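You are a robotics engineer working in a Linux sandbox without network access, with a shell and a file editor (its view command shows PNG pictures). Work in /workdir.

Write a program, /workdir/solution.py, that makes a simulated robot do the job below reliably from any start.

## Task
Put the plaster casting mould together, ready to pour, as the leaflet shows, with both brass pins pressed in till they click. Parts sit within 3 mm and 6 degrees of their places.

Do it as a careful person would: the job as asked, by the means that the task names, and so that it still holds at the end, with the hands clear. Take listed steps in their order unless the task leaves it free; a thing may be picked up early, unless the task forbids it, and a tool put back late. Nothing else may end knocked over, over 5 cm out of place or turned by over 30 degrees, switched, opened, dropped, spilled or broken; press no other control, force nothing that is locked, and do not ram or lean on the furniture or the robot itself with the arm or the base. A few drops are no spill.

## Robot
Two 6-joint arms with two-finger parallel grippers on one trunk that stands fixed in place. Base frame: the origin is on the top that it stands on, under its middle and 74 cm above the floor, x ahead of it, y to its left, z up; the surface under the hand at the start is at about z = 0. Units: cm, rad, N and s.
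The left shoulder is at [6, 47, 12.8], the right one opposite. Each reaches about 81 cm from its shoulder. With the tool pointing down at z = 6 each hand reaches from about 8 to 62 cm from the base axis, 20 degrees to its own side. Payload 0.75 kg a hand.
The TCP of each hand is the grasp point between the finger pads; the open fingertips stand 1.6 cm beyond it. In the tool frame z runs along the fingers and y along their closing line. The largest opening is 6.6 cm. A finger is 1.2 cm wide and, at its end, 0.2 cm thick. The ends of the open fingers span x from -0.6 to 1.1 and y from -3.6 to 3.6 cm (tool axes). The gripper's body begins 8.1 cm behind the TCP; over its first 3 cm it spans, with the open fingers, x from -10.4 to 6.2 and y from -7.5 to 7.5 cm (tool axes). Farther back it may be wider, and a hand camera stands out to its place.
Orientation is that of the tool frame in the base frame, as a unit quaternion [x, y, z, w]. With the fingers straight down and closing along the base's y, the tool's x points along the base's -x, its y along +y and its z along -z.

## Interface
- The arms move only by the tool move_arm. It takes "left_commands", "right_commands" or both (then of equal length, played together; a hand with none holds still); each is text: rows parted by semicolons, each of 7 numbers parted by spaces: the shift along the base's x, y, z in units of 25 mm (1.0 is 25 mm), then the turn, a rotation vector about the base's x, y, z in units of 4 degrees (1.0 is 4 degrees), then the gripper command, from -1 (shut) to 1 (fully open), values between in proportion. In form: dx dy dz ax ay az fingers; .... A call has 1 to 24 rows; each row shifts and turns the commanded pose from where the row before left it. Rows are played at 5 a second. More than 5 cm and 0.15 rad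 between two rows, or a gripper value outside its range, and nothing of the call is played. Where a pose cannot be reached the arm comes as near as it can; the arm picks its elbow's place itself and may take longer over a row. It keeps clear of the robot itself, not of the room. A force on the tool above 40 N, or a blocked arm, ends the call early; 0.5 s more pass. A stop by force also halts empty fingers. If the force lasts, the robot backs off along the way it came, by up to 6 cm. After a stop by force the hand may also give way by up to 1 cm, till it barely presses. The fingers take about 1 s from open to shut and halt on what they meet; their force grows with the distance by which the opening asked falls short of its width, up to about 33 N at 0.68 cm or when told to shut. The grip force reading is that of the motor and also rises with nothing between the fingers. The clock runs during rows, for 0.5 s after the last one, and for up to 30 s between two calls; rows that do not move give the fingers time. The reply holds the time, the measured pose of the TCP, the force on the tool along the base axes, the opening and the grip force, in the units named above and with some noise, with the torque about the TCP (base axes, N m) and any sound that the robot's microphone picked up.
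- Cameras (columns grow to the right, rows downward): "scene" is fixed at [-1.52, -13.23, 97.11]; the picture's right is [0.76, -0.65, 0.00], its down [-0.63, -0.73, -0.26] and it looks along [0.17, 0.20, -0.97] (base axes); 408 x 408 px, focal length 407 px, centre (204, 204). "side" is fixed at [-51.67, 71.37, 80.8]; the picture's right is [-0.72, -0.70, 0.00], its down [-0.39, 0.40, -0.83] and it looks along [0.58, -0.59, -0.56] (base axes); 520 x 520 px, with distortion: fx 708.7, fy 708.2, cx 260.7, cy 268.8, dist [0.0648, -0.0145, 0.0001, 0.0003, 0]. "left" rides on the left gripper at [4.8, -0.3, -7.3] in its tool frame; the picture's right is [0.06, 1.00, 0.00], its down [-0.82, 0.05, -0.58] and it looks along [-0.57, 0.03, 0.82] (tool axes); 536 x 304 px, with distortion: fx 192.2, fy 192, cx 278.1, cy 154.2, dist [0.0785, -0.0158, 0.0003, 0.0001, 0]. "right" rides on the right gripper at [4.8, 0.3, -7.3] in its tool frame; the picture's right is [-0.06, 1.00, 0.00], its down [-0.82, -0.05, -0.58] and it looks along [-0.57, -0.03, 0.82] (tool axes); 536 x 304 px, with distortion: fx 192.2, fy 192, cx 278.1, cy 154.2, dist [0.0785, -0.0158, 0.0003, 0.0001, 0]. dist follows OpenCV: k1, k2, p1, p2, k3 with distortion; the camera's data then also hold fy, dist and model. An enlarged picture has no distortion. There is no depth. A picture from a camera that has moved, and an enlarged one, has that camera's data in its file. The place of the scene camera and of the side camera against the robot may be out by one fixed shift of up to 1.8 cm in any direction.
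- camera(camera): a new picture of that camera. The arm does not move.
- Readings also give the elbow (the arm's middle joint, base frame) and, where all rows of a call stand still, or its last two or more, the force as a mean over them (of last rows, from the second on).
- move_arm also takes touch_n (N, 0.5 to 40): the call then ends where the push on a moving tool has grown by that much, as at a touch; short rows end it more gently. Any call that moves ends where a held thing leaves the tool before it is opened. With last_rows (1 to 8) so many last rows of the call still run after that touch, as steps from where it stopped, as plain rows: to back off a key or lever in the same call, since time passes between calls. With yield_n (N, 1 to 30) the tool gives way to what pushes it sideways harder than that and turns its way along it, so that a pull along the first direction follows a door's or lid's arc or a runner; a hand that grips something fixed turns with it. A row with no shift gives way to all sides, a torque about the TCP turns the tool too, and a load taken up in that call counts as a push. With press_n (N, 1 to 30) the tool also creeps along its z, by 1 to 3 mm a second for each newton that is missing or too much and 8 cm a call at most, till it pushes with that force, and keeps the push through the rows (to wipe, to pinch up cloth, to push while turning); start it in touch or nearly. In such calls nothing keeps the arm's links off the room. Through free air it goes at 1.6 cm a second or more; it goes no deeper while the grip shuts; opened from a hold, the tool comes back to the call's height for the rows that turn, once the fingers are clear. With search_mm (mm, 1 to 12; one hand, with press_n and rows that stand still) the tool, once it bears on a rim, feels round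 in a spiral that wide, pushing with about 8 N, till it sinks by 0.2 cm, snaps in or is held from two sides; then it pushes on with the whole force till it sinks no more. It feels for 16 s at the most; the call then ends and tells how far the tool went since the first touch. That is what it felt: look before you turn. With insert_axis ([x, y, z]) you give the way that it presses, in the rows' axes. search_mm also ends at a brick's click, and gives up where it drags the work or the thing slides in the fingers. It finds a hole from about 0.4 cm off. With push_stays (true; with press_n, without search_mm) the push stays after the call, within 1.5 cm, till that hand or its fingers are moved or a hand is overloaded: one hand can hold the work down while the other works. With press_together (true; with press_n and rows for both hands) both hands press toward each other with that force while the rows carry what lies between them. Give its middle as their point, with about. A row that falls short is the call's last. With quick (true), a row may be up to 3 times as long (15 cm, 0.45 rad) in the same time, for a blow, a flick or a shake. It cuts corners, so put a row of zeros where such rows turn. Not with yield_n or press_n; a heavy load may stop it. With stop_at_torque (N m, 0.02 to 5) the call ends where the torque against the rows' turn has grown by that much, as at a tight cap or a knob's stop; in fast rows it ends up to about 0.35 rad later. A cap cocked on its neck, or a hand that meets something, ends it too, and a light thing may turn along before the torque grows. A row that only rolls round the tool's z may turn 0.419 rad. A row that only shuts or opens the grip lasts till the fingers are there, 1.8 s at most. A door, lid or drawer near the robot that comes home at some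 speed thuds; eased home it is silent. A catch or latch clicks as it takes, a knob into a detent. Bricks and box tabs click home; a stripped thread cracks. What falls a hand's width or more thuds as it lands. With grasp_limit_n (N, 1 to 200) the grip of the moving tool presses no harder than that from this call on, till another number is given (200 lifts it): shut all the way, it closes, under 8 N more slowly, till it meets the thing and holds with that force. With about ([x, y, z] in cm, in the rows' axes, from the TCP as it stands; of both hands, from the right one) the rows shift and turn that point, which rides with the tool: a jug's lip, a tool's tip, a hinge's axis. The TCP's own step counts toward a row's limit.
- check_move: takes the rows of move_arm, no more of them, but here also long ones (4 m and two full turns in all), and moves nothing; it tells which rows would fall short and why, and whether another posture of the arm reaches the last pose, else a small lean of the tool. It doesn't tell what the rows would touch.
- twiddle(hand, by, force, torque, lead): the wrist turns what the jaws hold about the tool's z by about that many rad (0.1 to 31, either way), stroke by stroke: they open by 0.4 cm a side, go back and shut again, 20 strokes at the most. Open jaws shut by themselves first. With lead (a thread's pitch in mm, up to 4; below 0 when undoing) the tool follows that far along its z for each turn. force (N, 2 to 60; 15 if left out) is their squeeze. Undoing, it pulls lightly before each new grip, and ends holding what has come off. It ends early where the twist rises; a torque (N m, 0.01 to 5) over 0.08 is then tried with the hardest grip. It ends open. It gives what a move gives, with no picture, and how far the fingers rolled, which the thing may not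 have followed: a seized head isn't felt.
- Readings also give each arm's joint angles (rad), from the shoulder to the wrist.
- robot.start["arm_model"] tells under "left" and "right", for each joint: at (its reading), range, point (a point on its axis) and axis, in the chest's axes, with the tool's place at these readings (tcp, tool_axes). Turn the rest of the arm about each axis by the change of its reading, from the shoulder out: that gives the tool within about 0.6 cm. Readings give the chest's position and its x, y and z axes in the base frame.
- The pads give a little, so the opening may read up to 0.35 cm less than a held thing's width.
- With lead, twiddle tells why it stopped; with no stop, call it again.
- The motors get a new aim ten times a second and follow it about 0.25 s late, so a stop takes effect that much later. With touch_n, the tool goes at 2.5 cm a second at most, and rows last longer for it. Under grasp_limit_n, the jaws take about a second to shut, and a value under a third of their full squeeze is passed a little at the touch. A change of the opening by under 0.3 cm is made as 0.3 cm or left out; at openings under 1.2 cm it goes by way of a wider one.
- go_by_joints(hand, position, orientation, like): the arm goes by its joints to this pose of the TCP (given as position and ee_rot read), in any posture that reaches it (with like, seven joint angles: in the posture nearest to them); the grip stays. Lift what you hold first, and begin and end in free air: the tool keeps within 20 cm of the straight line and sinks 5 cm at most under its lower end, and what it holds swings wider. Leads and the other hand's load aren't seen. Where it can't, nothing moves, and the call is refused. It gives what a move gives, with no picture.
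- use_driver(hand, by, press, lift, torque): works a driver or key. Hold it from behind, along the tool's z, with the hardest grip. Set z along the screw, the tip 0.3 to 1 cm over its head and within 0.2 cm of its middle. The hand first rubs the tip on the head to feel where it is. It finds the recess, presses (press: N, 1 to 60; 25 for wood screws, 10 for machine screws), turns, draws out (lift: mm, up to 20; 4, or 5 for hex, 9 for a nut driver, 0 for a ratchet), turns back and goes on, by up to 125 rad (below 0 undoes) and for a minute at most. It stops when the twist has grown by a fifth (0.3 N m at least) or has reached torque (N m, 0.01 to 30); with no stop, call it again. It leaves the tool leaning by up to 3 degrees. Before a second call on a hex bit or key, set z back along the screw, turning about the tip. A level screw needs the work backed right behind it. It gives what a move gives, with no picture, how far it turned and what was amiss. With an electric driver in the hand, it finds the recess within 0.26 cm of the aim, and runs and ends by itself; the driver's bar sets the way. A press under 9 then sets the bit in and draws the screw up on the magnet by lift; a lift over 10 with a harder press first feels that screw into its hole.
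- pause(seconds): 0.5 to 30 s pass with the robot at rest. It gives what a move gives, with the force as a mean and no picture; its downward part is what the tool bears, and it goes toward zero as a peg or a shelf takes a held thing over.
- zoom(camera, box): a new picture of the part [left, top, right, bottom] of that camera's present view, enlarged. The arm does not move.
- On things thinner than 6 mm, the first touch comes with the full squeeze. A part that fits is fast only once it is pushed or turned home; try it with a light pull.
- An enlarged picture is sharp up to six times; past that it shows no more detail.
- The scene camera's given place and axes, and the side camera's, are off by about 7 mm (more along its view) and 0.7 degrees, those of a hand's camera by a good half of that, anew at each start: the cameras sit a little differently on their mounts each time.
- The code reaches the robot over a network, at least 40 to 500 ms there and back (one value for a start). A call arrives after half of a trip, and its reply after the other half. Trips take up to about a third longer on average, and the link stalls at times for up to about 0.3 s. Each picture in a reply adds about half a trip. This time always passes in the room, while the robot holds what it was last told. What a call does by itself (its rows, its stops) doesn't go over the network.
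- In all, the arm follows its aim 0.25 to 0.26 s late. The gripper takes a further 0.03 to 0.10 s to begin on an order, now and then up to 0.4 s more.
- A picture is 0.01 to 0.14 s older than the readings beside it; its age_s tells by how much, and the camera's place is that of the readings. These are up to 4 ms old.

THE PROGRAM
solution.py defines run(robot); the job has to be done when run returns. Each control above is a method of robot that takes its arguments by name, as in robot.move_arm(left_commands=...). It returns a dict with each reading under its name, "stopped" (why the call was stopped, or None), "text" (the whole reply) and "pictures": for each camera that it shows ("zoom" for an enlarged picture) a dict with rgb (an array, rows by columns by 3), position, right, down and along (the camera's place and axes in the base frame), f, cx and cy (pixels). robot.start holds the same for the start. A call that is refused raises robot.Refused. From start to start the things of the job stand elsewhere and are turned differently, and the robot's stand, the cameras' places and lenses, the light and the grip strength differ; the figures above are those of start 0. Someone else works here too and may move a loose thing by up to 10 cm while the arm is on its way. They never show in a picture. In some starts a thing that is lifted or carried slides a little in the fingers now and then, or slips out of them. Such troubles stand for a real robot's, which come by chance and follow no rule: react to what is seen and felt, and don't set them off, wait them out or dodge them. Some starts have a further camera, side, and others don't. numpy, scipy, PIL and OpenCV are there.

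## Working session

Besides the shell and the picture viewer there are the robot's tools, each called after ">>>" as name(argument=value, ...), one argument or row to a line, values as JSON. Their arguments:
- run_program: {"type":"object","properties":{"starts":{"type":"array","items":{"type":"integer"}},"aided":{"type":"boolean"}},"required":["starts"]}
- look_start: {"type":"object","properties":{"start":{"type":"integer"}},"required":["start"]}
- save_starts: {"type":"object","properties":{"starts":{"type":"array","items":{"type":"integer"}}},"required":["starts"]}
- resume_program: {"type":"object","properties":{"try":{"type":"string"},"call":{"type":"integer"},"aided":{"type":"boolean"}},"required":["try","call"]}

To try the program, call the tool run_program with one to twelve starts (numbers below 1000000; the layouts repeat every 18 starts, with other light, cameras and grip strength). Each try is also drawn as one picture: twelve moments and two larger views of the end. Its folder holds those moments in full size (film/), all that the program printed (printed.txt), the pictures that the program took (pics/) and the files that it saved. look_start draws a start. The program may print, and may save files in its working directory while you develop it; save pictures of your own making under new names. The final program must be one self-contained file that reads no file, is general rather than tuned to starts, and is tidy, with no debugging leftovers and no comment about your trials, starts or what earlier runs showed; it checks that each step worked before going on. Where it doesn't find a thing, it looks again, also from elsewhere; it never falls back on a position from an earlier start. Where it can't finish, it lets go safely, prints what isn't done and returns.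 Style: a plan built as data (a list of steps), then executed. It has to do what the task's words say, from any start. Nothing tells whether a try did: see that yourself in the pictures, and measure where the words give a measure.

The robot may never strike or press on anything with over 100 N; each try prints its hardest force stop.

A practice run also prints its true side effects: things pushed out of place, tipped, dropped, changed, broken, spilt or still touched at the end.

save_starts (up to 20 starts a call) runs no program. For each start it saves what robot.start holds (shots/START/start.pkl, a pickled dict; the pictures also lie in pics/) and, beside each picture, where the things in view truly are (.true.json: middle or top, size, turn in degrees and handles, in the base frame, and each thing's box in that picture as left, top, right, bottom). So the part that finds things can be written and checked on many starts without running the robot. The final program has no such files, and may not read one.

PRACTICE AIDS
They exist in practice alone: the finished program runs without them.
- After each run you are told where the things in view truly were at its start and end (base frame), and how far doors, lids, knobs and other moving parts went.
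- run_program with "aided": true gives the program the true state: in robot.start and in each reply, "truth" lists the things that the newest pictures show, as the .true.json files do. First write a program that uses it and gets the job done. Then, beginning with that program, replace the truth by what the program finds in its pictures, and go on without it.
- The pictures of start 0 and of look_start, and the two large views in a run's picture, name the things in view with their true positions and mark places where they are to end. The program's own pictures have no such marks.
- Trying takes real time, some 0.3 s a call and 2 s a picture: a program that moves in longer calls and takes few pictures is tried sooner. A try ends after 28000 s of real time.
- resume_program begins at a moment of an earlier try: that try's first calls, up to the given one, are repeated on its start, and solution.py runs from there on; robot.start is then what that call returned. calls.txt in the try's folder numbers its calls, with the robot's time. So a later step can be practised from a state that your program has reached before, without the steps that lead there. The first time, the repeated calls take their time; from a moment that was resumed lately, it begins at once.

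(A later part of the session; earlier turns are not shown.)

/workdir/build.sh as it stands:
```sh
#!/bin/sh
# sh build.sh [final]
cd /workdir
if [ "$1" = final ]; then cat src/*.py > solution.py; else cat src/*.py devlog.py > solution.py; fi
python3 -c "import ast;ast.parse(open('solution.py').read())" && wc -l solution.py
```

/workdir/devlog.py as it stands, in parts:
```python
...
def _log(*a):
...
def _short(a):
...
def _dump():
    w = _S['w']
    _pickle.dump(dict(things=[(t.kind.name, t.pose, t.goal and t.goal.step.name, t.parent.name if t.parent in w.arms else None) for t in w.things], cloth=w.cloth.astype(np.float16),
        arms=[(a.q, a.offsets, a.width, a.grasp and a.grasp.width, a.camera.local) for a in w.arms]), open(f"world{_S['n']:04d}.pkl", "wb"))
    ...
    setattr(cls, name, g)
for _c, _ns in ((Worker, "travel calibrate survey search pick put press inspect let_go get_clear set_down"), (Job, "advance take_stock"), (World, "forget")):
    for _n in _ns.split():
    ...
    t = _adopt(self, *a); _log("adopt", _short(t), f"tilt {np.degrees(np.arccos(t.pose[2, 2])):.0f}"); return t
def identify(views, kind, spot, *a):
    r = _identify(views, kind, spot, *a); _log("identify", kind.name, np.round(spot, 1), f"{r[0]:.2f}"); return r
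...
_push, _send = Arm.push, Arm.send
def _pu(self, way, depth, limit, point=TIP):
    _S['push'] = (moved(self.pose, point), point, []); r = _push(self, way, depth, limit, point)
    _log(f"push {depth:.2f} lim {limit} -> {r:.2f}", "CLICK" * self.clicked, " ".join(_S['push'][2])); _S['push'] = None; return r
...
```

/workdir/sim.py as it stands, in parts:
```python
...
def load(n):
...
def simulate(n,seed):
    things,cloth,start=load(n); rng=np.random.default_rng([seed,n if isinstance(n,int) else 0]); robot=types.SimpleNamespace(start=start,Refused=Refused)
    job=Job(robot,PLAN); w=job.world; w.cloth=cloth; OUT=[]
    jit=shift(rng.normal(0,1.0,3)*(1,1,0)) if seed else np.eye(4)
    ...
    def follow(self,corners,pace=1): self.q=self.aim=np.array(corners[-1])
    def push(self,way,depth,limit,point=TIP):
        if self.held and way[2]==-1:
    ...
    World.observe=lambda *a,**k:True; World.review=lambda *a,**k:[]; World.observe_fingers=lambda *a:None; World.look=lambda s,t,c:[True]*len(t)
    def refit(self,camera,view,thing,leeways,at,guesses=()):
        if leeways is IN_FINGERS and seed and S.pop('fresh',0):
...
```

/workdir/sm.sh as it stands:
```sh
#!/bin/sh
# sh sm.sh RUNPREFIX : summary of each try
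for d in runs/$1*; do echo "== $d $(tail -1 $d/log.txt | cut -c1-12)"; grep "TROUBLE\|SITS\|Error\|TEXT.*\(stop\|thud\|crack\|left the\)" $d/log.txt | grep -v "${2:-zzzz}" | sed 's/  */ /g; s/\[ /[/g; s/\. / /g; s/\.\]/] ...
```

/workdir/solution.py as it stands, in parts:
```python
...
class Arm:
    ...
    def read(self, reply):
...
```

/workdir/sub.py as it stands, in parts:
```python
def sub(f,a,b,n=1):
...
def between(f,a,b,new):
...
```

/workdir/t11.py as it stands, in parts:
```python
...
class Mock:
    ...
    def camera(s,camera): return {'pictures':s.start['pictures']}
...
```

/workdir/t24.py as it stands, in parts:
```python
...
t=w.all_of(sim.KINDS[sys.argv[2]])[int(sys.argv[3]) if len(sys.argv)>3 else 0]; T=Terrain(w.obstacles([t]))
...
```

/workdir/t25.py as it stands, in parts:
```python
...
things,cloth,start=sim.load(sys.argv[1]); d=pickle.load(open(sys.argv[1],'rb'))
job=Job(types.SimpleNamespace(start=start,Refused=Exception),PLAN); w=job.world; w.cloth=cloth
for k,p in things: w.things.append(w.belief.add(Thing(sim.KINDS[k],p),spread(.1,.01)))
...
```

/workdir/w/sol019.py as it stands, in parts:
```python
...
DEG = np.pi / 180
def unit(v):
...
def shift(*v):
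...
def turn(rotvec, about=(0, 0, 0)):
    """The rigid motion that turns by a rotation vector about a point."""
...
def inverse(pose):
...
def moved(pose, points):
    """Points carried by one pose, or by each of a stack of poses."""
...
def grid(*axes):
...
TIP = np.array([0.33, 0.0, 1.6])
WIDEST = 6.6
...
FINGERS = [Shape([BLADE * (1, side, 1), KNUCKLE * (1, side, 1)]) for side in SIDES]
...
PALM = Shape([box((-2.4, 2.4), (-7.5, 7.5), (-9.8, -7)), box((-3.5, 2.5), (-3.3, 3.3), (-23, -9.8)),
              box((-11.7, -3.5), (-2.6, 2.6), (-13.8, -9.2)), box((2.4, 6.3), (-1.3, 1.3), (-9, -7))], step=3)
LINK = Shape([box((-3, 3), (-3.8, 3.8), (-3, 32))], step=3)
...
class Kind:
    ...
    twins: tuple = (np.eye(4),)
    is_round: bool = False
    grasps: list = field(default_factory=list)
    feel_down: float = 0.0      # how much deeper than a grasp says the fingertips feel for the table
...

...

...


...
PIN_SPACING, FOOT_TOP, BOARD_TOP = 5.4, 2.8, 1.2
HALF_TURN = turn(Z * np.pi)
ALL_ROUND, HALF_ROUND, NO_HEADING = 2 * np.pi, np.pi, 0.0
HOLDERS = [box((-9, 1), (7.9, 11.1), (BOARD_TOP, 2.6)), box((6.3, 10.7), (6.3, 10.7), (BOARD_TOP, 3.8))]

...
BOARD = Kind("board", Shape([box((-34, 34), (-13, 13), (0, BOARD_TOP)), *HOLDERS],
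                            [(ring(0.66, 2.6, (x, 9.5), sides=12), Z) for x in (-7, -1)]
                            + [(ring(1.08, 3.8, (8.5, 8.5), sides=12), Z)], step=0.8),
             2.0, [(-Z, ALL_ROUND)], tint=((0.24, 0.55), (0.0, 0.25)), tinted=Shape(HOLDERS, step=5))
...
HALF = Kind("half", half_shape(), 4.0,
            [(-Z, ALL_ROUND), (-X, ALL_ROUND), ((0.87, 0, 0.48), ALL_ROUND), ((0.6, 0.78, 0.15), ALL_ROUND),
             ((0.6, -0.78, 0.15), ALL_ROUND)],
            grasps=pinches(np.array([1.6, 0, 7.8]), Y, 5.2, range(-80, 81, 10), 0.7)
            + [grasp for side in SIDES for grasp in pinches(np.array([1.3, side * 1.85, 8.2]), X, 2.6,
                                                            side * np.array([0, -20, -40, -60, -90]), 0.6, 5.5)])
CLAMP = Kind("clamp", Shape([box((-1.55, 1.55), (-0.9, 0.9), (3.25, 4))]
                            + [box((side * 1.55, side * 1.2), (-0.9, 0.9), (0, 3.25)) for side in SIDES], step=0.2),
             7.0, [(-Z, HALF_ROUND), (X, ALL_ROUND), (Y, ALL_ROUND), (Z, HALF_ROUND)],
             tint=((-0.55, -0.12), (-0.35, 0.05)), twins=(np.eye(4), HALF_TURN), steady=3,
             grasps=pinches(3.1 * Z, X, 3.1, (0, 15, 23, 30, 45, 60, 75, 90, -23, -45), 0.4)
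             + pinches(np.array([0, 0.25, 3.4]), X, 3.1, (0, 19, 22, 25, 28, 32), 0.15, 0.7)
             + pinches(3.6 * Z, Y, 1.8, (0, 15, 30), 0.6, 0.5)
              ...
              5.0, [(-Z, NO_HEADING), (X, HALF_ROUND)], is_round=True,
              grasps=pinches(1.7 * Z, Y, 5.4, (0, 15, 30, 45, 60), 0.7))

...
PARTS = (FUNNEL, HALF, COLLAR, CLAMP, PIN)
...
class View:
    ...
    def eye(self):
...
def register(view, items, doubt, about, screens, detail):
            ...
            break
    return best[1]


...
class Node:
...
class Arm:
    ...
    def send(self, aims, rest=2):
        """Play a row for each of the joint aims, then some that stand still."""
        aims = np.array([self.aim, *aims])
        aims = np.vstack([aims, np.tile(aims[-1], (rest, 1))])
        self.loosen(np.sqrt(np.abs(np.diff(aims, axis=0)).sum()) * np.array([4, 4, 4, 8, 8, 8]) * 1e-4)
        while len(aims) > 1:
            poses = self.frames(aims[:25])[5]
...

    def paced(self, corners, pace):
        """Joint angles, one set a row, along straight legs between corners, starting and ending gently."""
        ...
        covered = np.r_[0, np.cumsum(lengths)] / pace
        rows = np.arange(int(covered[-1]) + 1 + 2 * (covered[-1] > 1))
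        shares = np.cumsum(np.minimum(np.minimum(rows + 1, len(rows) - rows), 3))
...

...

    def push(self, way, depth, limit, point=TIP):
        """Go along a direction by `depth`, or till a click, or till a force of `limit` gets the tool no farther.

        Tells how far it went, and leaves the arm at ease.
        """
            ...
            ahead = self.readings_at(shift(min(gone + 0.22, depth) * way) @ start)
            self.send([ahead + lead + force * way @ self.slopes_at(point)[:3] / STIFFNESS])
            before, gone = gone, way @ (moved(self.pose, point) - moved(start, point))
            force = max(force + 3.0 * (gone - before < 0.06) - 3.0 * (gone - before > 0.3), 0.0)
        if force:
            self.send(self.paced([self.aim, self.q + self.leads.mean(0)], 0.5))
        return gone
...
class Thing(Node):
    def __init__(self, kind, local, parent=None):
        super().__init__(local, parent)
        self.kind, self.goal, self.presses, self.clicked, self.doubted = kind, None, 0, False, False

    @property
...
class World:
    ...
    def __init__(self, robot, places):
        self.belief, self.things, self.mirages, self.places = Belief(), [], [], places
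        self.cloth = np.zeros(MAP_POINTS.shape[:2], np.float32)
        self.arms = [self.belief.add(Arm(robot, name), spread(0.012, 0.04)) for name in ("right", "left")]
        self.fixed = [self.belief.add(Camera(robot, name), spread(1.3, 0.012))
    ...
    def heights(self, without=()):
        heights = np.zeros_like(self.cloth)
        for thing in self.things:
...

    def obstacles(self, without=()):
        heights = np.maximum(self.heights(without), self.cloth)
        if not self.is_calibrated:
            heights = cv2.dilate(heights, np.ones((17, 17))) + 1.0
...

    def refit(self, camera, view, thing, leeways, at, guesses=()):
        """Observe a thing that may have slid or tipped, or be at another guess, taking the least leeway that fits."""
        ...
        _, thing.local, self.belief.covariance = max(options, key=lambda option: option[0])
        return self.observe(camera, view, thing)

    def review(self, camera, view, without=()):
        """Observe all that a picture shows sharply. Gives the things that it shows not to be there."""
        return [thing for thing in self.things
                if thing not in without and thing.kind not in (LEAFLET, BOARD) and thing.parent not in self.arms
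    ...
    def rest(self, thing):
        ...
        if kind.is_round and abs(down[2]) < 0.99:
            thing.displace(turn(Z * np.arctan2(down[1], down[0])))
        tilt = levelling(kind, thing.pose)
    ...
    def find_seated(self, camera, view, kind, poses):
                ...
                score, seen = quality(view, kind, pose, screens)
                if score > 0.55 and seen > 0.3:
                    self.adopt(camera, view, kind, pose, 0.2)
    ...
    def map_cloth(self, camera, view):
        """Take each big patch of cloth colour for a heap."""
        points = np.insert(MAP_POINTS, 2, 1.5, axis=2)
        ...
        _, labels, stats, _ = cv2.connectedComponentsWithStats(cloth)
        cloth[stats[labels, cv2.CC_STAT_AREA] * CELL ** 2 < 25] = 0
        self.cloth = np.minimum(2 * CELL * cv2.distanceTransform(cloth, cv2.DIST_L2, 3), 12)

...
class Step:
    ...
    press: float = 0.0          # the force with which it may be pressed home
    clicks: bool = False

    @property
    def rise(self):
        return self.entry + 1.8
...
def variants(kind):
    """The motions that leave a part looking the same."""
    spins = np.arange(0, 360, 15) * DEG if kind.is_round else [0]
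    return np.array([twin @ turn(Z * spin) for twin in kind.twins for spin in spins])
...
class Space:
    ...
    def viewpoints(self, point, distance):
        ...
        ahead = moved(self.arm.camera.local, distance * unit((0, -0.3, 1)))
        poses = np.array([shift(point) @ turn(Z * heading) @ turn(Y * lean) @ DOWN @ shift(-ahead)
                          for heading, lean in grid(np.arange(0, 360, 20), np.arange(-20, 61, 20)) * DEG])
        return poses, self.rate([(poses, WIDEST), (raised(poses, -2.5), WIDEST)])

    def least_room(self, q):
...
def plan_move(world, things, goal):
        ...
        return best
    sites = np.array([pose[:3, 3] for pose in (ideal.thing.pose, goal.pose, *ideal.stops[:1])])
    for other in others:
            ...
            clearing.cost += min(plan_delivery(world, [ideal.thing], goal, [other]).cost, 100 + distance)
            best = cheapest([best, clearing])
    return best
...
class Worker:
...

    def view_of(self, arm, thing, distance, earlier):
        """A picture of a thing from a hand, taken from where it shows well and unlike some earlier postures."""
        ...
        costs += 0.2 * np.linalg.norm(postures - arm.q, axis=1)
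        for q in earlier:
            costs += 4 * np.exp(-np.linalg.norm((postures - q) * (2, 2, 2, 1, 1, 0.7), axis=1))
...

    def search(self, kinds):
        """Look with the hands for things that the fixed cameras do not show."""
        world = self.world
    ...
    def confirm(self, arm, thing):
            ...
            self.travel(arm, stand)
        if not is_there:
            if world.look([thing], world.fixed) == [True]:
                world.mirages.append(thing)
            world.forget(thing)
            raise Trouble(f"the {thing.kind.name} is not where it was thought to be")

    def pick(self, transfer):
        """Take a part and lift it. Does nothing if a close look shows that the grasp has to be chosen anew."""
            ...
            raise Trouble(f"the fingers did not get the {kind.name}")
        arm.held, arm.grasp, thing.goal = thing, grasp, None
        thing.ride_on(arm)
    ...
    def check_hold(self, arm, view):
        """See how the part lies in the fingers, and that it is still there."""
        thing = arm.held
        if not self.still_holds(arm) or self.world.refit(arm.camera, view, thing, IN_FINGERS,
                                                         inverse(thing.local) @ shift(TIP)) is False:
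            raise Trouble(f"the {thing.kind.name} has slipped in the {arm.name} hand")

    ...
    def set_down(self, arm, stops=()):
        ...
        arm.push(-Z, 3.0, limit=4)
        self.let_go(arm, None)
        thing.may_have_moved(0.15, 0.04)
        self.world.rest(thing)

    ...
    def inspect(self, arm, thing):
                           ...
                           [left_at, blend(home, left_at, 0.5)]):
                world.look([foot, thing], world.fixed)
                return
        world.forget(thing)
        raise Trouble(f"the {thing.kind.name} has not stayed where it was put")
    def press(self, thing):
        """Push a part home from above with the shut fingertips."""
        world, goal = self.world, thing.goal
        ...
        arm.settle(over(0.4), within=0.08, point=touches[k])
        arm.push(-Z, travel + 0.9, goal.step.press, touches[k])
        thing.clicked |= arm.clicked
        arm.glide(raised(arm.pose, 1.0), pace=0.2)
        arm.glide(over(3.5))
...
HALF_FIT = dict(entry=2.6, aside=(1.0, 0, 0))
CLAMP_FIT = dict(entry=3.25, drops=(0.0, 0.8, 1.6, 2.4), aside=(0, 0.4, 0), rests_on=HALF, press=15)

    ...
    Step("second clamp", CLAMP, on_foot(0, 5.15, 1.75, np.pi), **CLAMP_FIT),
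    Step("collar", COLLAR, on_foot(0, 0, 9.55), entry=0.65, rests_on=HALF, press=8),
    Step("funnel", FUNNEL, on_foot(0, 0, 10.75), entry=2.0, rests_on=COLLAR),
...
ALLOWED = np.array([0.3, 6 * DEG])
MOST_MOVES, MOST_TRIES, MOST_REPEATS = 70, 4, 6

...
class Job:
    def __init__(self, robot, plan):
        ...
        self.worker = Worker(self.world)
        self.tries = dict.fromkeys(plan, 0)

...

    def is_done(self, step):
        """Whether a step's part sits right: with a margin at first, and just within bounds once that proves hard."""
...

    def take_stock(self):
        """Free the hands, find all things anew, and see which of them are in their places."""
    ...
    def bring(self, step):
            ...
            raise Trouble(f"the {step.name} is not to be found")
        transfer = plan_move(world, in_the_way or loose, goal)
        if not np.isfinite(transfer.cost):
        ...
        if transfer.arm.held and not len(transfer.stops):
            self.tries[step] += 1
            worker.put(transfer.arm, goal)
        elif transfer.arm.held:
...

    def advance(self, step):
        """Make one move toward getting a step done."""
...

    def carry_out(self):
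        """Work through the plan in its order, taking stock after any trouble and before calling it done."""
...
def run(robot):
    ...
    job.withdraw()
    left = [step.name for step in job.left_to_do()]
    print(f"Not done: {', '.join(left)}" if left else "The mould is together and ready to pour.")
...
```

```bash
cd /workdir && cat > t27.py <<'E'
from dev import *
SH={k.name:k.shape for k in WANTED}|{'holders':BOARD.tinted,'f0':FINGERS[0],'f1':FINGERS[1],'palm':PALM,'link':LINK,'pole':POLE}
FLIP=turn(Y*np.pi,2*Z)
def obs(run,kind):
    for o in pickle.load(open(f'w/obs/{run}.pkl','rb')):
        if o['kind']==kind:
            o['view']=View(*o['view']); o['screens']=[(SH[s],p,m) for s,p,m in o['screens']]; yield o
if __name__=='__main__':
  for run in sys.argv[1:]:
    out={}
    for o in obs(run,'clamp'):
        if 'sight' in o['stack'] and len(out.get(o['id'],[]))>16: continue
        if o['n']>640 and run[-2:] in ('12','13'): continue
        q=[]
        for p in (o['pose'],o['pose']@FLIP):
            p=fitted_pose(o['view'],CLAMP,p,spread(0.25,0.07),o['screens']); q.append(quality(o['view'],CLAMP,p,o['screens'])[0])
        tag=[s for s in o['stack'] if s in('confirm','pick','sight','inspect','adopt')][0][:2]
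        out.setdefault(o['id'],[]).append(f"{tag}{o['cam'][:2]}:{100*(q[0]-q[1]):.0f}")
    for k,v in out.items(): print(run[-2:],k,' '.join(v))
E
python3 t27.py $(ls w/obs | sed 's/.pkl//')
```

```text
11 78 adsc:33
11 84 adsc:39
12 78 adsc:-0 cole:5 pile:4 pile:0 sile:-1 sisc:6 sisi:-22 sile:-1 sile:-1 sile:-2 sile:-1 sile:-1 sile:-2 sile:-0 sile:-2 sile:-2 sile:-1
12 84 adsc:32 cole:47 pile:45 pile:50 sile:33 sisi:15 sile:33 sile:35 inle:27 insc:12 insi:15 sile:5 sile:0 sile:3 sile:2 sile:26 sile:3
13 78 adsc:18 cole:46 pile:47 pile:50 sile:42 sisi:20 sile:30 sile:48 inle:18 insc:13 insi:9
13 84 adsc:4 cole:3 pile:-1 pile:-7 cole:-3 pile:-0 pile:-14 sile:-16 sisc:-30 sisi:-24 sile:-17 sile:-17 sile:-14 sile:-14 sile:-16 sile:-21 sile:-13
14 78 adsc:16 cori:25 piri:24 piri:24 siri:29 sisc:45 sisi:9 siri:29 siri:27 inri:12 insc:20 insi:10 siri:0 siri:67
14 84 adsc:11 cori:2 piri:1 piri:-1 siri:-3 sisc:35 sisi:9 siri:-0 siri:-0 inri:2 insc:12 insi:7
```

```bash
cd /workdir && for s in 15 16 3; do echo == $s; grep "> pick\|TROUBLE" runs/019_start$s/log.txt | sed 's/  */ /g; s/\[ /[/g; s/> pick T//; s/ z\[.*//' | cut -c1-100 | head -${N:-14}; done
```

```text
== 15
 46 131.7 (pin@[45.5 -11.6 1.8] cost 11.3 right lean 70 w1.2 )
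 120 238.2 (funnel@[44.5 6.9 3.6] cost 21.4 left lean 30 w5.45 stop P([45.6 22.8 2. ]
 158 331.6 (pin@[50.9 1.5 1.8] cost 14.8 left lean 90 w4.0 stop P([43. 7.1 1.8]
 190 399.3 (pin@[44. 8.6 1.8] cost 7.9 right lean 47 w1.2 )
 197 417.4 TROUBLE the pin is not where it was thought to be
 207 428.4 (pin@[44.8 8.1 1.8] cost 11.8 right lean 47 w1.2 )
 210 440.1 (pin@[45. 8.1 1.3] cost 18.1 left lean 70 w1.2 stop P([42.9 7.1 1.8]
 216 474.6 (pin@[44.8 7.7 1.3] cost 20.3 left lean 70 w1.2 stop P([43. 7.1 1.8]
 258 554.8 (pin@[44.2 8.5 1.8] cost 7.9 right lean 47 w1.2 )
 268 586.9 (pin@[44.2 8.3 1.4] cost 15.1 left lean 90 w4.0 stop P([42.9 7.1 1.8]
 304 661.7 (pin@[44. 8.7 1.8] cost 8.3 right lean 47 w1.2 )
 384 775.2 (half@[59.8 -41.2 6.3] cost 5.6 right lean 30 w5.2 stop P([45.7 -36.3 1.2]
 418 837.0 (half@[43.9 -33.2 6.3] cost 0.3 right lean 50 w5.2 )
 471 907.6 (half@[57.3 16.6 6.3] cost 12.8 left lean 40 w5.2 stop P([47.5 10.1 1.2]
== 16
 45 121.4 (pin@[21.7 -24.6 1.8] cost 2.1 right lean 61 w1.2 )
 61 147.4 TROUBLE the right arm was stopped: stopped in row 6 (right hand): the held thing left the 
 73 153.8 (pin@[22.1 -24.4 1.8] cost 3.2 right lean 61 w1.2 )
 200 341.0 (pin@[20.8 -15.2 1.7] cost 2.7 right lean 61 w1.2 )
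 204 355.9 (pin@[20.7 -15.1 1.8] cost 4.5 right lean 61 w1.2 )
 206 358.1 (pin@[20.5 -15.1 1.5] cost 8.7 right lean 61 w1.2 )
 208 361.8 (pin@[20.5 -15.2 1.4] cost 11.7 right lean 90 w4.0 stop P([24.7 -30.2 1.8]
 210 369.6 TROUBLE no way was found to bring the second pin
 223 382.5 (pin@[20.5 -15.1 1.8] cost 5.1 right lean 61 w1.2 )
 285 478.5 (half@[8.8 26.3 6.3] cost 4.4 left lean 40 w5.2 )
 411 658.6 (half@[12.6 -26.8 6.3] cost 0.5 right lean 30 w5.2 )
 462 735.6 (clamp@[12. 13. 3.2] cost 7.5 left lean 32 w3.1 )
 515 822.8 (clamp@[23.2 33.7 2. ] cost 0.8 left lean 15 w3.1 )
 583 922.5 (clamp@[20.1 -2.4 7.8] cost 3.0 right lean 15 w3.1 )
== 3
 44 107.5 (pin@[15.8 -16.6 1.8] cost 3.4 right lean 61 w1.2 )
 114 209.6 (half@[10. -27.3 6.3] cost 10.6 right lean 10 w5.2 stop P([17. -32.3 1.2]
 154 276.7 (half@[16.9 -28.5 6.3] cost 10.6 right lean 0 w5.2 stop P([17. -32.3 1.2]
 192 328.5 (half@[17. -28.7 6.3] cost 10.7 right lean 0 w5.2 stop P([25. -36.3 1.2]
 227 377.6 (pin@[13.4 -12.8 1.8] cost 5.7 right lean 70 w1.2 )
 301 481.8 (half@[25. -32.7 6.3] cost 1.3 right lean 70 w5.2 )
 378 584.9 (half@[15.1 26.1 6.3] cost 3.9 left lean 50 w5.2 )
 423 654.7 (half@[17.3 26.3 6.3] cost 4.0 left lean 50 w5.2 )
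 428 662.3 TROUBLE the half is not where it was thought to be
 439 668.6 (half@[14.4 18.5 6.3] cost 5.8 left lean 0 w5.2 stop P([24.3 11.7 1.2]
 472 725.0 (half@[24.4 8.3 6.3] cost 0.8 right lean 30 w5.2 )
 528 801.7 (clamp@[28.6 24.5 3.2] cost 5.1 left lean 28 w3.1 )
 572 873.6 (clamp@[30.7 33.2 2. ] cost 0.9 left lean 15 w3.1 )
 656 981.5 (collar@[33.7 -3.9 2.4] cost 0.0 right lean 15 w5.4 )
```

```bash
cd /workdir && pkill -f replay.py; cat > e1.py <<'E'
from sub import *
# ---- parts
sub('20_',"""    is_round: bool = False
""","""    lookalikes: tuple = ()      # turns that leave its outline nearly the same, unless it is seen along its y
    is_round: bool = False
""")
sub('20_',"""twins=(np.eye(4), HALF_TURN), steady=3,
""","""twins=(np.eye(4), HALF_TURN), steady=3,
             lookalikes=tuple(turn(Y * angle * DEG, 2 * Z) for angle in (90, 180, 270)),
""")
sub('20_',"Y, 5.4, (0, 15, 30, 45, 60), 0.7))","Y, 5.4, (0, 15, 30, 45, 53, 60, 66, 72, 78), 0.7))")
# ---- arm: long rows
sub('40_',"""        aims = np.array([self.aim, *aims])
        aims = np.vstack([aims, np.tile(aims[-1], (rest, 1))])
""","""        aims = np.array([self.aim, *aims])
        legs = [np.linspace(a, b, 2 + int(size / 1.35))[1:] for a, b, size in zip(aims, aims[1:], self.row_sizes(aims))]
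        aims = np.vstack([aims[:1], *legs, np.tile(aims[-1], (rest, 1))])
""")
between('40_',"    def paced(self, corners, pace):","        rows = np.arange(int(covered","""    def row_sizes(self, q):
        \"\"\"How many rows at full pace it takes from each posture to the next.\"\"\"
        poses = self.frames(q)[5]
        cosines = (np.sum(poses[1:, :3, :3] * poses[:-1, :3, :3], axis=(1, 2)) - 1) / 2
        return np.max([np.linalg.norm(np.diff(poses[:, :3, 3], axis=0), axis=1) / 3.2,
                       np.arccos(np.clip(cosines, -1, 1)) / 0.1, np.abs(np.diff(q, axis=0)).max(1) / 0.12], axis=0)

    def paced(self, corners, pace):
        \"\"\"Joint angles, one set a row, along straight legs between corners, starting and ending gently.\"\"\"
        fine = np.vstack([np.linspace(a, b, 20) for a, b in zip(corners[:-1], corners[1:])])
        covered = np.r_[0, np.cumsum(self.row_sizes(fine))] / pace
""")
# ---- world
sub('50_',"""        self.kind, self.goal, self.presses, self.clicked, self.doubted = kind, None, 0, False, False
""","""        self.kind, self.goal, self.presses, self.shunts, self.clicked = kind, None, 0, 0, False
        self.match, self.doubted, self.ambiguous = 1.0, False, bool(kind.lookalikes)
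""")
sub('50_',"""        self.cloth = np.zeros(MAP_POINTS.shape[:2], np.float32)
""","""        self.cloth, self.unseen = np.zeros((2, *MAP_POINTS.shape[:2]), bool)
""")
sub('50_',"heights = np.zeros_like(self.cloth)","heights = np.zeros(MAP_POINTS.shape[:2], np.float32)")
sub('50_',"""    def obstacles(self, without=()):
        heights = np.maximum(self.heights(without), self.cloth)
""","""    def heaps(self):
        \"\"\"The heights allowed for cloth, and for whatever may lie out of sight where no part is known to be.\"\"\"
        unknown = self.unseen.astype(np.uint8)
        for thing in self.things:
            if thing.kind in PARTS and thing.parent is None:
                cell = map_cells(thing.middle)
                cv2.circle(unknown, (int(cell[1]), int(cell[0])), int((thing.kind.shape.radius + 5) / CELL), 0, -1)
        return np.minimum(2 * CELL * cv2.distanceTransform(unknown | self.cloth, cv2.DIST_L2, 3), 12)

    def obstacles(self, without=()):
        heights = np.maximum(self.heights(without), self.heaps())
""")
between('50_',"    def refit(self, camera","    def review(self",'''    def refit(self, camera, view, thing, leeways, at, guesses=(), ceiling=1.0):
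        """Observe a thing that may have slid or tipped, or be at another guess, taking the least leeway that fits.

        A match that is better than `ceiling` earns no more leeway.
        """
        screens, known, options = self.screens(camera, [thing]), self.belief.covariance, []
        for (level, leeway), (rank, guess) in itertools.product(enumerate(leeways), enumerate([thing.local, *guesses])):
            thing.local, self.belief.covariance = guess, known.copy()
            thing.loosen(leeway, thing.pose @ at)
            motion, news = self.align(camera, view, thing, [thing.item], screens, thing.kind.detail)
            sound = motion is not None and news[2] @ np.linalg.solve(news[1], news[2]) < 25
            score = quality(view, thing.kind, motion @ thing.pose, screens)[0] if sound else 0.0
            merit = max(min(score, ceiling), GOOD_MATCH) - 0.04 * level - 0.03 * (rank > 0)
            options.append((merit, max(score, GOOD_MATCH), guess, self.belief.covariance))
        _, thing.match, thing.local, self.belief.covariance = max(options, key=lambda option: option[0])
        return self.observe(camera, view, thing)

    def tell_apart(self, camera, view, thing):
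        """Settle by a picture which way round a thing lies, if one way matches clearly best."""
        kind, screens, motions = thing.kind, self.screens(camera, [thing]), (np.eye(4), *thing.kind.lookalikes)
        poses = [fitted_pose(camera.current(view), kind, thing.pose @ m, spread(0.35, 0.08), screens) for m in motions]
        scores = np.array([quality(view, kind, pose, screens)[0] for pose in poses])
        best = scores.argmax()
        if scores[best] > max(scores[0] + 0.05, GOOD_MATCH):
            thing.displace(motions[best])
            thing.may_have_moved(0.35, 0.08)
            self.observe(camera, view, thing)
            self.rest(thing)
        thing.ambiguous = scores[best] < max(np.sort(scores)[-2] + 0.11, 0.65)

    def has_toppled(self, camera, view, kind, pose, without=()):
        """Whether a picture shows a coloured part that should stand at a pose much rather as lying there."""
        if not kind.tint:
            return False
        spot = self.ground_at(camera.current(view), view.project(moved(pose, kind.shape.centre)[None]))[0]
        lying, _ = identify(view, kind, spot, [rest for rest in kind.rests if rest[0][2] > -0.9],
                            self.screens(camera, [*without, self.board, self.foot]))
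        return lying > max(quality(view, kind, pose, self.screens(camera, without))[0] + 0.12, 0.65)

''')
sub('50_',"if score > 0.55 and seen > 0.3:","if score > 0.55 and seen > 0.3 and not self.has_toppled(camera, view, kind, pose):")
sub('50_',"""        self.observe(camera, view, thing)
        return thing
""","""        self.observe(camera, view, thing)
        if thing.ambiguous:
            self.tell_apart(camera, view, thing)
        return thing
""")
sub('50_','''"""Take each big patch of cloth colour for a heap."""''','''"""Mark each big patch of cloth colour, and what the picture leaves out away from the board."""''')
sub('50_',"""        cloth[stats[labels, cv2.CC_STAT_AREA] * CELL ** 2 < 25] = 0
        self.cloth = np.minimum(2 * CELL * cv2.distanceTransform(cloth, cv2.DIST_L2, 3), 12)""",
"""        self.cloth = (cloth > 0) & (stats[labels, cv2.CC_STAT_AREA] * CELL ** 2 > 25)
        beyond_board = np.abs(moved(inverse(self.board.pose), points)) - BOARD.shape.corners.max(0)
        self.unseen = ~view.contains(view.project(points)) & (beyond_board[..., :2].max(2) > 5)""")
# ---- planner
sub('60_',"""        poses = np.array([shift(point) @ turn(Z * heading) @ turn(Y * lean) @ DOWN @ shift(-ahead)
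                          for heading, lean in grid(np.arange(0, 360, 20), np.arange(-20, 61, 20)) * DEG])
        return poses, self.rate([(poses, WIDEST), (raised(poses, -2.5), WIDEST)])
""","""        angles = grid(np.arange(0, 360, 20), np.arange(-40, 61, 20))
        poses = np.array([shift(point) @ turn(Z * heading) @ turn(Y * lean) @ DOWN @ shift(-ahead)
                          for heading, lean in angles * DEG])
        return poses, self.rate([(poses, WIDEST), (raised(poses, -2.5), WIDEST)]) + 2.0 * (angles[:, 1] < -30)
""")
between('60_',"    sites = np.array([pose","    return best\n@@END" if False else "            best = cheapest([best, clearing])","""    sites = np.array([moved(pose, ideal.thing.kind.shape.centre)
                      for pose in (ideal.thing.pose, goal.pose, *ideal.stops[:1])])
    for other in others:
        distance = np.linalg.norm(sites - other.middle, axis=1).min()
        if other is not ideal.thing and distance < 16:
            stops = resting_places(world, other)
            away = np.linalg.norm(moved(stops, other.kind.shape.centre[None]) - sites, axis=2).min(1)
            clearing = plan_transfer(world, other, None, stops[away > 26])
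            if clearing.cost > 2 * RELAY_COST:
                clearing = plan_transfer(world, other, None, stops[away > 18])
            clearing.cost += (min(plan_delivery(world, [ideal.thing], goal, [other]).cost, 100 + distance)
                              + RELAY_COST * other.shunts)
""")
sub('60_',"""    clicks: bool = False

""","""    clicks: bool = False
    slides: bool = False        # whether it can be drawn into place where it sits

""")
# ---- skills
between('70_',"    def view_of(self","        for q in earlier:",'''    def view_of(self, arm, thing, distance, earlier, along=(0, 0, 0)):
        """Take a hand to where a thing shows well, unlike from some earlier postures, and rather along an axis."""
        poses, costs = self.space(arm).viewpoints(thing.middle, distance)
        postures = arm.readings_at(poses)
        costs += 0.2 * np.linalg.norm(postures - arm.q, axis=1)
        costs -= 14 * np.abs(unit((poses @ arm.camera.local)[:, :3, 3] - thing.middle) @ along)
''')
sub('70_',"""    def search(self, kinds):
""",'''    def make_sure(self, thing):
        """Look at a thing from the side till it is clear which way round it lies."""
        for arm in sorted(self.world.arms, key=lambda arm: np.linalg.norm(arm.shoulder - thing.middle)):
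            earlier = []
            while thing.ambiguous and len(earlier) < 2:
                self.view_of(arm, thing, 17, earlier, along=thing.pose[:3, 1])
                arm.set_jaws(WIDEST)
                view = arm.camera.picture()
                if self.world.refit(arm.camera, view, thing, AT_REST, shift(thing.kind.shape.centre)) is False:
                    self.lose(thing)
                self.world.tell_apart(arm.camera, view, thing)
        thing.ambiguous = False

    def lose(self, thing):
        if self.world.look([thing], self.world.fixed) == [True]:
            self.world.mirages.append(thing)
        self.world.forget(thing)
        raise Trouble(f"the {thing.kind.name} is not where it was thought to be")

    def search(self, kinds):
''')
between('70_',"        if not is_there:\n","    def pick(self","""        if not is_there:
            self.lose(thing)
        if moved(thing.pose, thing.kind.shape.corners)[:, 2].min() < BOARD_TOP + 1:
            world.rest(thing)

""")
sub('70_',"arm.held, arm.grasp, thing.goal = thing, grasp, None","arm.held, arm.grasp, thing.goal, thing.match = thing, grasp, None, 1.0")
between('70_',"        thing = arm.held\n        if not self.still_holds(arm) or","            raise Trouble(f\"the {thing.kind.name} has slipped","""        thing, pinch = arm.held, inverse(arm.held.local) @ shift(TIP)
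        if not self.still_holds(arm) or self.world.refit(arm.camera, view, thing, IN_FINGERS, pinch,
                                                         ceiling=thing.match + 0.04) is False:
""")
sub('70_',"""        self.let_go(arm, None)
""","""        self.let_go(arm, None)
        thing.shunts += 1
""")
sub('70_',"""                world.look([foot, thing], world.fixed)
                return
""","""                if world.has_toppled(arm.camera, view, thing.kind, thing.pose, [thing]):
                    break
                world.look([foot, thing], world.fixed)
                if thing.local[2, 3] > home[2, 3] - 0.3:
                    return
""")
sub('70_','''"""Push a part home from above with the shut fingertips."""''','''"""Push a part home from above with the shut fingertips, and draw it into place if it slides."""''')
sub('70_',"""        arm.push(-Z, travel + 0.9, goal.step.press, touches[k])
        thing.clicked |= arm.clicked
""","""        if arm.push(-Z, travel + 1.1, goal.step.press, touches[k]) > travel + 1.0 and not arm.clicked:
            world.forget(thing)
            raise Trouble(f"the fingertips did not meet the {thing.kind.name}")
        thing.clicked |= arm.clicked
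        if goal.step.slides:
            arm.send([arm.aim + arm.readings_at(raised(arm.pose, -0.12)) - arm.q])
            arm.glide(shift((moved(goal.pose, top) - moved(thing.pose, top)) * (1, 1, 0) - 0.12 * Z) @ arm.pose, pace=0.03)
""")
# ---- main
sub('80_',"rests_on=HALF, press=15)","rests_on=HALF, press=15,\n                 slides=True)")
between('80_',"    def is_done(self","    def take_stock",'''    def is_built_on(self, step):
        return not step.slides and any(self.fitted(later) for later in self.plan[self.plan.index(step):]
                                       if later.kind is not step.kind)

    def is_done(self, step, share):
        """Whether a step's part sits right, to within a share of what is allowed."""
        thing = self.fitted(step)
        if thing is None or (step.clicks and not thing.clicked and thing.presses < 2):
            return False
        return bool(np.all(misfit(step.kind, thing.local, step.place) < share * ALLOWED))

    def left_to_do(self):
        return [step for step in self.plan if not self.is_done(step, self.shares[step])]

''')
sub('80_',"self.tries = dict.fromkeys(plan, 0)","self.tries, self.shares = dict.fromkeys(plan, 0), dict.fromkeys(plan, AIMED_AT)")
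sub('80_',"""MOST_MOVES, MOST""","""AIMED_AT, PUT_UP_WITH = 0.7, 1.4        # shares of what is allowed: at first, and where nothing more can be done
MOST_MOVES, MOST""")
sub('80_',"""        transfer = plan_move(world,""","""        for thing in loose:
            worker.make_sure(thing)
        transfer = plan_move(world,""")
between('80_',"    def advance(self","    def carry_out",'''    def can_press(self, step, thing):
        offset = (thing.pose - thing.goal.pose)[:3, 3]
        near = np.linalg.norm(offset[:2]) < (0.7 if step.slides else 0.4)
        return (step.press and near and misfit(step.kind, thing.local, step.place)[1] < 12 * DEG
                and (step.clicks or step.slides or offset[2] > 0.15) and thing.presses < (4 if step.clicks else 3))

    def can_redo(self, step, thing):
        if thing.clicked or self.tries[step] >= (2 if self.is_done(step, 0.9) else MOST_TRIES):
            return False
        return np.isfinite(plan_delivery(self.world, [thing], thing.goal).cost)

    def advance(self, step):
        """Make one move toward getting a step done."""
        thing = self.fitted(step)
        if thing is None:
            self.bring(step)
        elif not self.is_built_on(step) and self.can_press(step, thing):
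            self.worker.press(thing)
        elif not self.is_built_on(step) and self.can_redo(step, thing):
            thing.goal = None
            thing.ride_on(None)
        elif self.shares[step] < PUT_UP_WITH:
            self.shares[step] = PUT_UP_WITH
        else:
            raise GiveUp(f"the {step.name} cannot be made to sit right")

''')
sub('80_',"left = [step.name for step in job.left_to_do()]","left = [step.name for step in PLAN if not job.is_done(step, 1.0)]")
sub('80_',"""            self.tries[step] += 1
""","""            self.tries[step], self.shares[step] = self.tries[step] + 1, AIMED_AT
""")
E
cat sub.py; python3 e1.py && sed -n '/sites = np.array/,$p' src/60_*
```

```text
def sub(f,a,b,n=1):
    f='/workdir/'+f if '/' in f or f.endswith('.py') else [x for x in __import__('glob').glob('/workdir/src/*.py') if f in x][0]
    s=open(f).read(); assert a in s,(f,a); open(f,'w').write(s.replace(a,b) if n==0 else s.replace(a,b,n))
def between(f,a,b,new):
    f=[x for x in __import__('glob').glob('/workdir/src/*.py') if f in x][0]
    s=open(f).read(); i=s.index(a); j=s.index(b,i) if b else len(s); open(f,'w').write(s[:i]+new+s[j:])
    sites = np.array([moved(pose, ideal.thing.kind.shape.centre)
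                      for pose in (ideal.thing.pose, goal.pose, *ideal.stops[:1])])
    for other in others:
        distance = np.linalg.norm(sites - other.middle, axis=1).min()
        if other is not ideal.thing and distance < 16:
            stops = resting_places(world, other)
            away = np.linalg.norm(moved(stops, other.kind.shape.centre[None]) - sites, axis=2).min(1)
            clearing = plan_transfer(world, other, None, stops[away > 26])
            if clearing.cost > 2 * RELAY_COST:
                clearing = plan_transfer(world, other, None, stops[away > 18])
            clearing.cost += (min(plan_delivery(world, [ideal.thing], goal, [other]).cost, 100 + distance)
                              + RELAY_COST * other.shunts)
            best = cheapest([best, clearing])
    return best
```

```bash
cd /workdir && cat > e1.py <<'E'
from sub import *
between('70_',"            arm.send([arm.aim + arm.readings_at(raised","        arm.glide(raised(arm.pose, 1.0)","""            way = (moved(goal.pose, top) - moved(thing.pose, top)) * (1, 1, 0)
            arm.push(unit(way), np.linalg.norm(way), 7, touches[k], bearing=5)
""")
sub('40_',"def push(self, way, depth, limit, point=TIP):","def push(self, way, depth, limit, point=TIP, bearing=0.0):")
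sub('40_',"Tells how far it went, and leaves the arm at ease.","It bears down meanwhile with a force of `bearing`, tells how far it went, and leaves the arm at ease.")
sub('40_',"force * way @ self.slopes_at(point)[:3] / STIFFNESS","(force * way - bearing * Z) @ self.slopes_at(point)[:3] / STIFFNESS")
sub('40_',"        if force:\n","        if force or bearing:\n")
sub('80_',"entry=0.65, rests_on=HALF, press=8)","entry=0.65, rests_on=HALF)")
sub('devlog.py',"cloth=w.cloth.astype(np.float16)","cloth=w.heaps().astype(np.float16)")
sub('devlog.py',"""def _pu(self, way, depth, limit, point=TIP):
    _S['push'] = (moved(self.pose, point), point, []); r = _push(self, way, depth, limit, point)""",
"""def _pu(self, way, depth, limit, point=TIP, **k):
    T = _S['truth']
    if self.held and limit == 5 and T.get("foot") and T.get(self.held.kind.name):
        h = self.held; t = min(T[h.kind.name], key=lambda t: np.linalg.norm(t["centre"] - h.middle))
        e = 10 * (np.array(t["centre"]) - T["foot"][0]["centre"] - h.middle + _S['w'].foot.middle); ray = unit(h.middle - self.camera.pose[:3, 3])
        _log("HELD", h.kind.name, self.name, "true-believed", np.round(e, 1), "ray", ray, "closing", self.pose[:3, 1], f"tilt {t['tilt']} vs {np.degrees(np.arccos(h.pose[2, 2])):.1f}", "axis", h.pose[:3, 2])
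    _S['push'] = (moved(self.pose, point), point, []); r = _push(self, way, depth, limit, point, **k)""")
sub('devlog.py',"inspect let_go get_clear set_down\")","inspect let_go get_clear set_down make_sure\")")
sub('devlog.py',"def identify(views","""_tell, _topple = World.tell_apart, World.has_toppled
def _te(self, camera, view, thing):
    z = thing.pose[:3, 2]; _tell(self, camera, view, thing); _log("tell_apart", camera.name, _short(thing), z, "->", thing.pose[:3, 2], "ambiguous" * int(thing.ambiguous))
def _to(self, *a):
    r = _topple(self, *a)
    if r: _log("TOPPLED", a[2].name)
    return r
World.tell_apart, World.has_toppled = _te, _to
def identify(views""")
sub('sim.py',"w.cloth=cloth;","w.heaps=lambda:cloth;")
sub('sim.py',"def refit(self,camera,view,thing,leeways,at,guesses=()):","World.has_toppled=lambda *a:False; Worker.make_sure=lambda *a:None\n    def refit(self,camera,view,thing,leeways,at,guesses=(),ceiling=1):")
sub('sim.py',"def push(self,way,depth,limit,point=TIP):","def push(self,way,depth,limit,point=TIP,bearing=0):\n        if limit>10 and not self.held: depth-=.7")
sub('t24.py',"w.cloth=cloth","w.heaps=lambda:cloth"); sub('t25.py',"w.cloth=cloth","w.heaps=lambda:cloth")
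sub('sm.sh','TROUBLE\\|SITS','TOPPLED\\|TROUBLE\\|SITS')
E
python3 e1.py; grep -n "cloth" t11.py; sed -i 's/w\.cloth/w.heaps()/' t11.py; cat p2.sh; sh p2.sh t11.py noside 2>&1 | cut -c1-200 | tail -30
```

```text
46:    w.map_cloth(cam,m)
50:    pickle.dump(([(t.kind.name,shift(o)@t.pose) for t in w.things],w.cloth,w.arms[0].robot.start),open(f'w/world{n}.pkl','wb'))
(OMP_NUM_THREADS=1 OPENBLAS_NUM_THREADS=1 python3 "$@" 25 12 13 17 18 19 > w/a.txt 2>&1 & OMP_NUM_THREADS=1 OPENBLAS_NUM_THREADS=1 python3 "$@" 22 24 27 28 29 34 > w/b.txt 2>&1; wait); cat w/a.txt w/b.txt
25 1 16s fo74 bo68 fu93 ha68 ha11 ha18 ha23 ha21 ha53 ha19 co80 cl80 cl80 pi42 pi81 []
12 1 18s fo89 bo69 fu91 ha63 ha53 ha13 ha15 ha21 ha16 ha23 co83 cl82 cl79 pi78 pi72 []
13 1 16s fo86 bo69 fu72 fu74 ha60 ha57 co79 cl90 cl82 pi74 pi68 pi78 ['collar:0.4cm tilt 15/0']
17 1 15s fo80 bo74 fu76 ha66 ha24 ha16 ha64 co67 co76 cl80 cl82 pi80 pi65 pi70 pi55 pi11 pi66 pi70 pi0 ['leaflet:2.0cm tilt 0/0']
18 1 17s fo85 bo70 fu78 ha60 ha59 co69 co78 cl75 cl79 pi77 pi80 []
19 1 23s fo85 bo59 fu88 ha71 ha25 ha31 ha22 ha13 ha18 ha15 ha18 ha18 ha58 co86 cl79 cl68 cl81 pi72 pi79 pi68 pi88 []
22 1 16s fo90 bo56 fu78 ha64 ha63 co66 co79 cl87 cl81 pi77 pi81 ['clamp:0.4cm tilt 8/0']
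24 1 17s fo83 bo60 fu84 ha65 ha60 co79 cl86 cl73 pi75 pi0 pi0 pi0 pi0 pi0 pi0 ['pin:31.5cm tilt 90/90']
27 1 18s fo77 bo65 fu89 ha59 ha69 co73 cl78 cl83 pi76 pi79 []
28 1 19s fo77 bo70 fu89 ha60 ha27 ha53 ha11 ha14 ha16 ha16 co58 co70 cl88 cl76 pi79 pi68 pi65 pi37 pi40 pi39 pi67 pi65 pi0 ['clamp:0.7cm tilt 90/108', 'pin:1.4cm tilt 1/90']
29 1 17s fo73 bo64 fu80 ha59 ha54 ha26 ha22 ha17 ha25 ha15 co77 cl84 cl79 pi81 pi66 pi86 []
34 1 16s fo78 bo68 fu81 ha65 ha53 ha16 ha18 ha16 ha25 ha18 co82 cl78 cl78 pi78 pi78 []Traceback (most recent call last):
  File "/workdir/e1.py", line 34, in <module>
    sub('sm.sh','TROUBLE\\|SITS','TOPPLED\\|TROUBLE\\|SITS')
    ~~~^^^^^^^^^^^^^^^^^^^^^^^^^^^^^^^^^^^^^^^^^^^^^^^^^^^^^
  File "/workdir/sub.py", line 2, in sub
    f='/workdir/'+f if '/' in f or f.endswith('.py') else [x for x in __import__('glob').glob('/workdir/src/*.py') if f in x][0]
                                                          ~~~~~~~~~~~~~~~~~~~~~~~~~~~~~~~~~~~~~~~~~~~~~~~~~~~~~~~~~~~~~~~~~~~^^^
IndexError: list index out of range
```

```bash
cd /workdir && sed -i 's/grep "TROUBLE/grep "TOPPLED\\|TROUBLE/' sm.sh && (timeout 560 sh p2.sh sim.py brief seed=1 2>&1 | cut -c1-260); python3 sim.py brief runs/019_start9/world0043.pkl | cut -c1-260
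```

```text
25 (7) s1 17s n=69 pin [ 45.4  -10.9    1.83] z[-0.4  -0.92 -0.  ] x[ 0.  0. -1.]
12 (12) s1 320s n=70 pin [  3.61 -15.17   0.6 ] z[-0.13  0.99  0.  ] x[-0.  0. -1.] pin [ 27.3 -17.7   1.8] z[ 0.66 -0.75 -0.  ] x[-0.  0. -1.]
13 (13) s1 29s n=70 pin [ 16.66 -18.14   1.8 ] z[-0.77  0.63  0.  ] x[-0.  0. -1.] pin [ 23.06 -15.54   1.8 ] z[ 0.91 -0.4   0.  ] x[ 0. -0. -1.]
17 (17) s1 28s n=70 pin [ 20.98 -19.67   1.8 ] z[-0.07  1.    0.  ] x[-0.  0. -1.] pin [ 32.96 -16.05   1.61] z[-0.78 -0.1   0.62] x[-0.62 -0.08 -0.78]
18 (0) s1 27s n=70 pin [ 24.59 -13.74   1.8 ] z[ 0.58 -0.81 -0.  ] x[-0.  0. -1.] pin [ 20.37 -15.01   1.8 ] z[0.91 0.4  0.01] x[ 0.01  0.   -1.  ]
19 (1) s1 38s n=70 pin [28.02  4.72  1.78] z[-1.    0.09  0.  ] x[-0.  0. -1.] pin [ 34.43 -16.68   1.84] z[0.92 0.39 0.08] x[ 0.08  0.03 -1.  ]
22 (4) s1 27s n=70 pin [19.16  3.65  1.8 ] z[ 0.73  0.69 -0.  ] x[-0. -0. -1.] pin [ 7.85 -0.16  1.8 ] z[-0.25  0.97 -0.  ] x[ 0. -0. -1.]
24 (6) s1 23s n=70 pin [44.83 16.58  1.8 ] z[-0.64  0.77  0.  ] x[-0.  0. -1.] pin [ 35.4 -14.    0.6] z[0.42 0.91 0.  ] x[ 0.  0. -1.]
27 (9) s1 177s pi:l61w1c8.2 pi:l61w1c8.2 pi:l61w1c8.2 pi:l61w1c8.1 pi:l61w1c8.1 pi:l61w1c8.1 pi:l61w1c8.1 pi:l61w1c8.1 pi:l61w1c8.1 pi:l61w1c8.0 pi:l61w1c8.0 pi:l61w1c8.0 pi:l61w1c8.0 pi:l61w1c8.0 pi:l61w1c8.0 pi:l61w1c8.0 pi:l61w1c8.0 pi:l61w1c8.0 pi:l61w1c7.
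28 (10) s1 20s n=69 pin [ 31.64 -18.03   1.78] z[-0.87 -0.49  0.01] x[-0.01 -0.   -1.  ]
29 (11) s1 179s n=70 pin [  6.59 -12.42   1.79] z[-0.3   0.95 -0.  ] x[ 0. -0. -1.] pin [32.94 -1.09  0.6 ] z[-0.03  1.   -0.  ] x[ 0. -0. -1.]
34 (16) s1 27s n=70 pin [ 20.72 -23.68   1.8 ] z[ 0.71  0.7  -0.  ] x[-0. -0. -1.] pin [ 19.98 -14.21   1.8 ] z[ 0.25  0.97 -0.  ] x[-0. -0. -1.]
runs/019_start9/world0043.pkl () s0 23s n=70 pin [40.45 14.59  1.84] z[-0.69  0.72  0.02] x[-0.01  0.01 -1.  ] pin [38.37 -4.09  0.63] z[0.05 1.   0.01] x[ 0.    0.01 -1.  ]
```

```bash
cd /workdir && cat > e1.py <<'E'
from sub import *
sub('50_',"thing.displace(turn(Z * np.arctan2(down[1], down[0])))","thing.displace(turn(Z * ((np.arctan2(down[1], down[0]) + SPIN / 2) % SPIN - SPIN / 2)))")
sub('60_',"spins = np.arange(0, 360, 15) * DEG if kind.is_round else [0]","spins = SPIN * np.arange(round(ALL_ROUND / SPIN) if kind.is_round else 1)")
sub('20_',"HOLDERS = [","SPIN = 15 * DEG                 # the step by which a round part is tried about its axis\nHOLDERS = [")
E
python3 e1.py; (timeout 500 sh p2.sh sim.py brief seed=1 2>&1 | cut -c1-200); python3 sim.py brief runs/019_start9/world0043.pkl | cut -c1-260
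```

```text
25 (7) s1 9s cl:r90w2c8.0 n=10
12 (12) s1 26s pi:r90w4c16.5> n=11
13 (13) s1 15s n=10
17 (17) s1 7s n=10
18 (0) s1 9s cl:l32w3c7.7 n=8
19 (1) s1 12s n=11
22 (4) s1 14s cl:l90w2c7.9 n=11
24 (6) s1 41s ha:l40w3c21.4> ha:r60w5c10.0 cl:r105w3c20.2> cl:r75w2c8.0 n=13
27 (9) s1 10s n=11
28 (10) s1 12s n=11
29 (11) s1 15s cl:l32w3c7.7 n=11
34 (16) s1 6s n=8
runs/019_start9/world0043.pkl () s0 9s cl:r60w2c8.3 n=11
```

```bash
cd /workdir && sh build.sh && cp solution.py w/sol020.py && python3 -c "import ast;ast.parse(open('solution.py').read())"
```

```text
2457 solution.py
```

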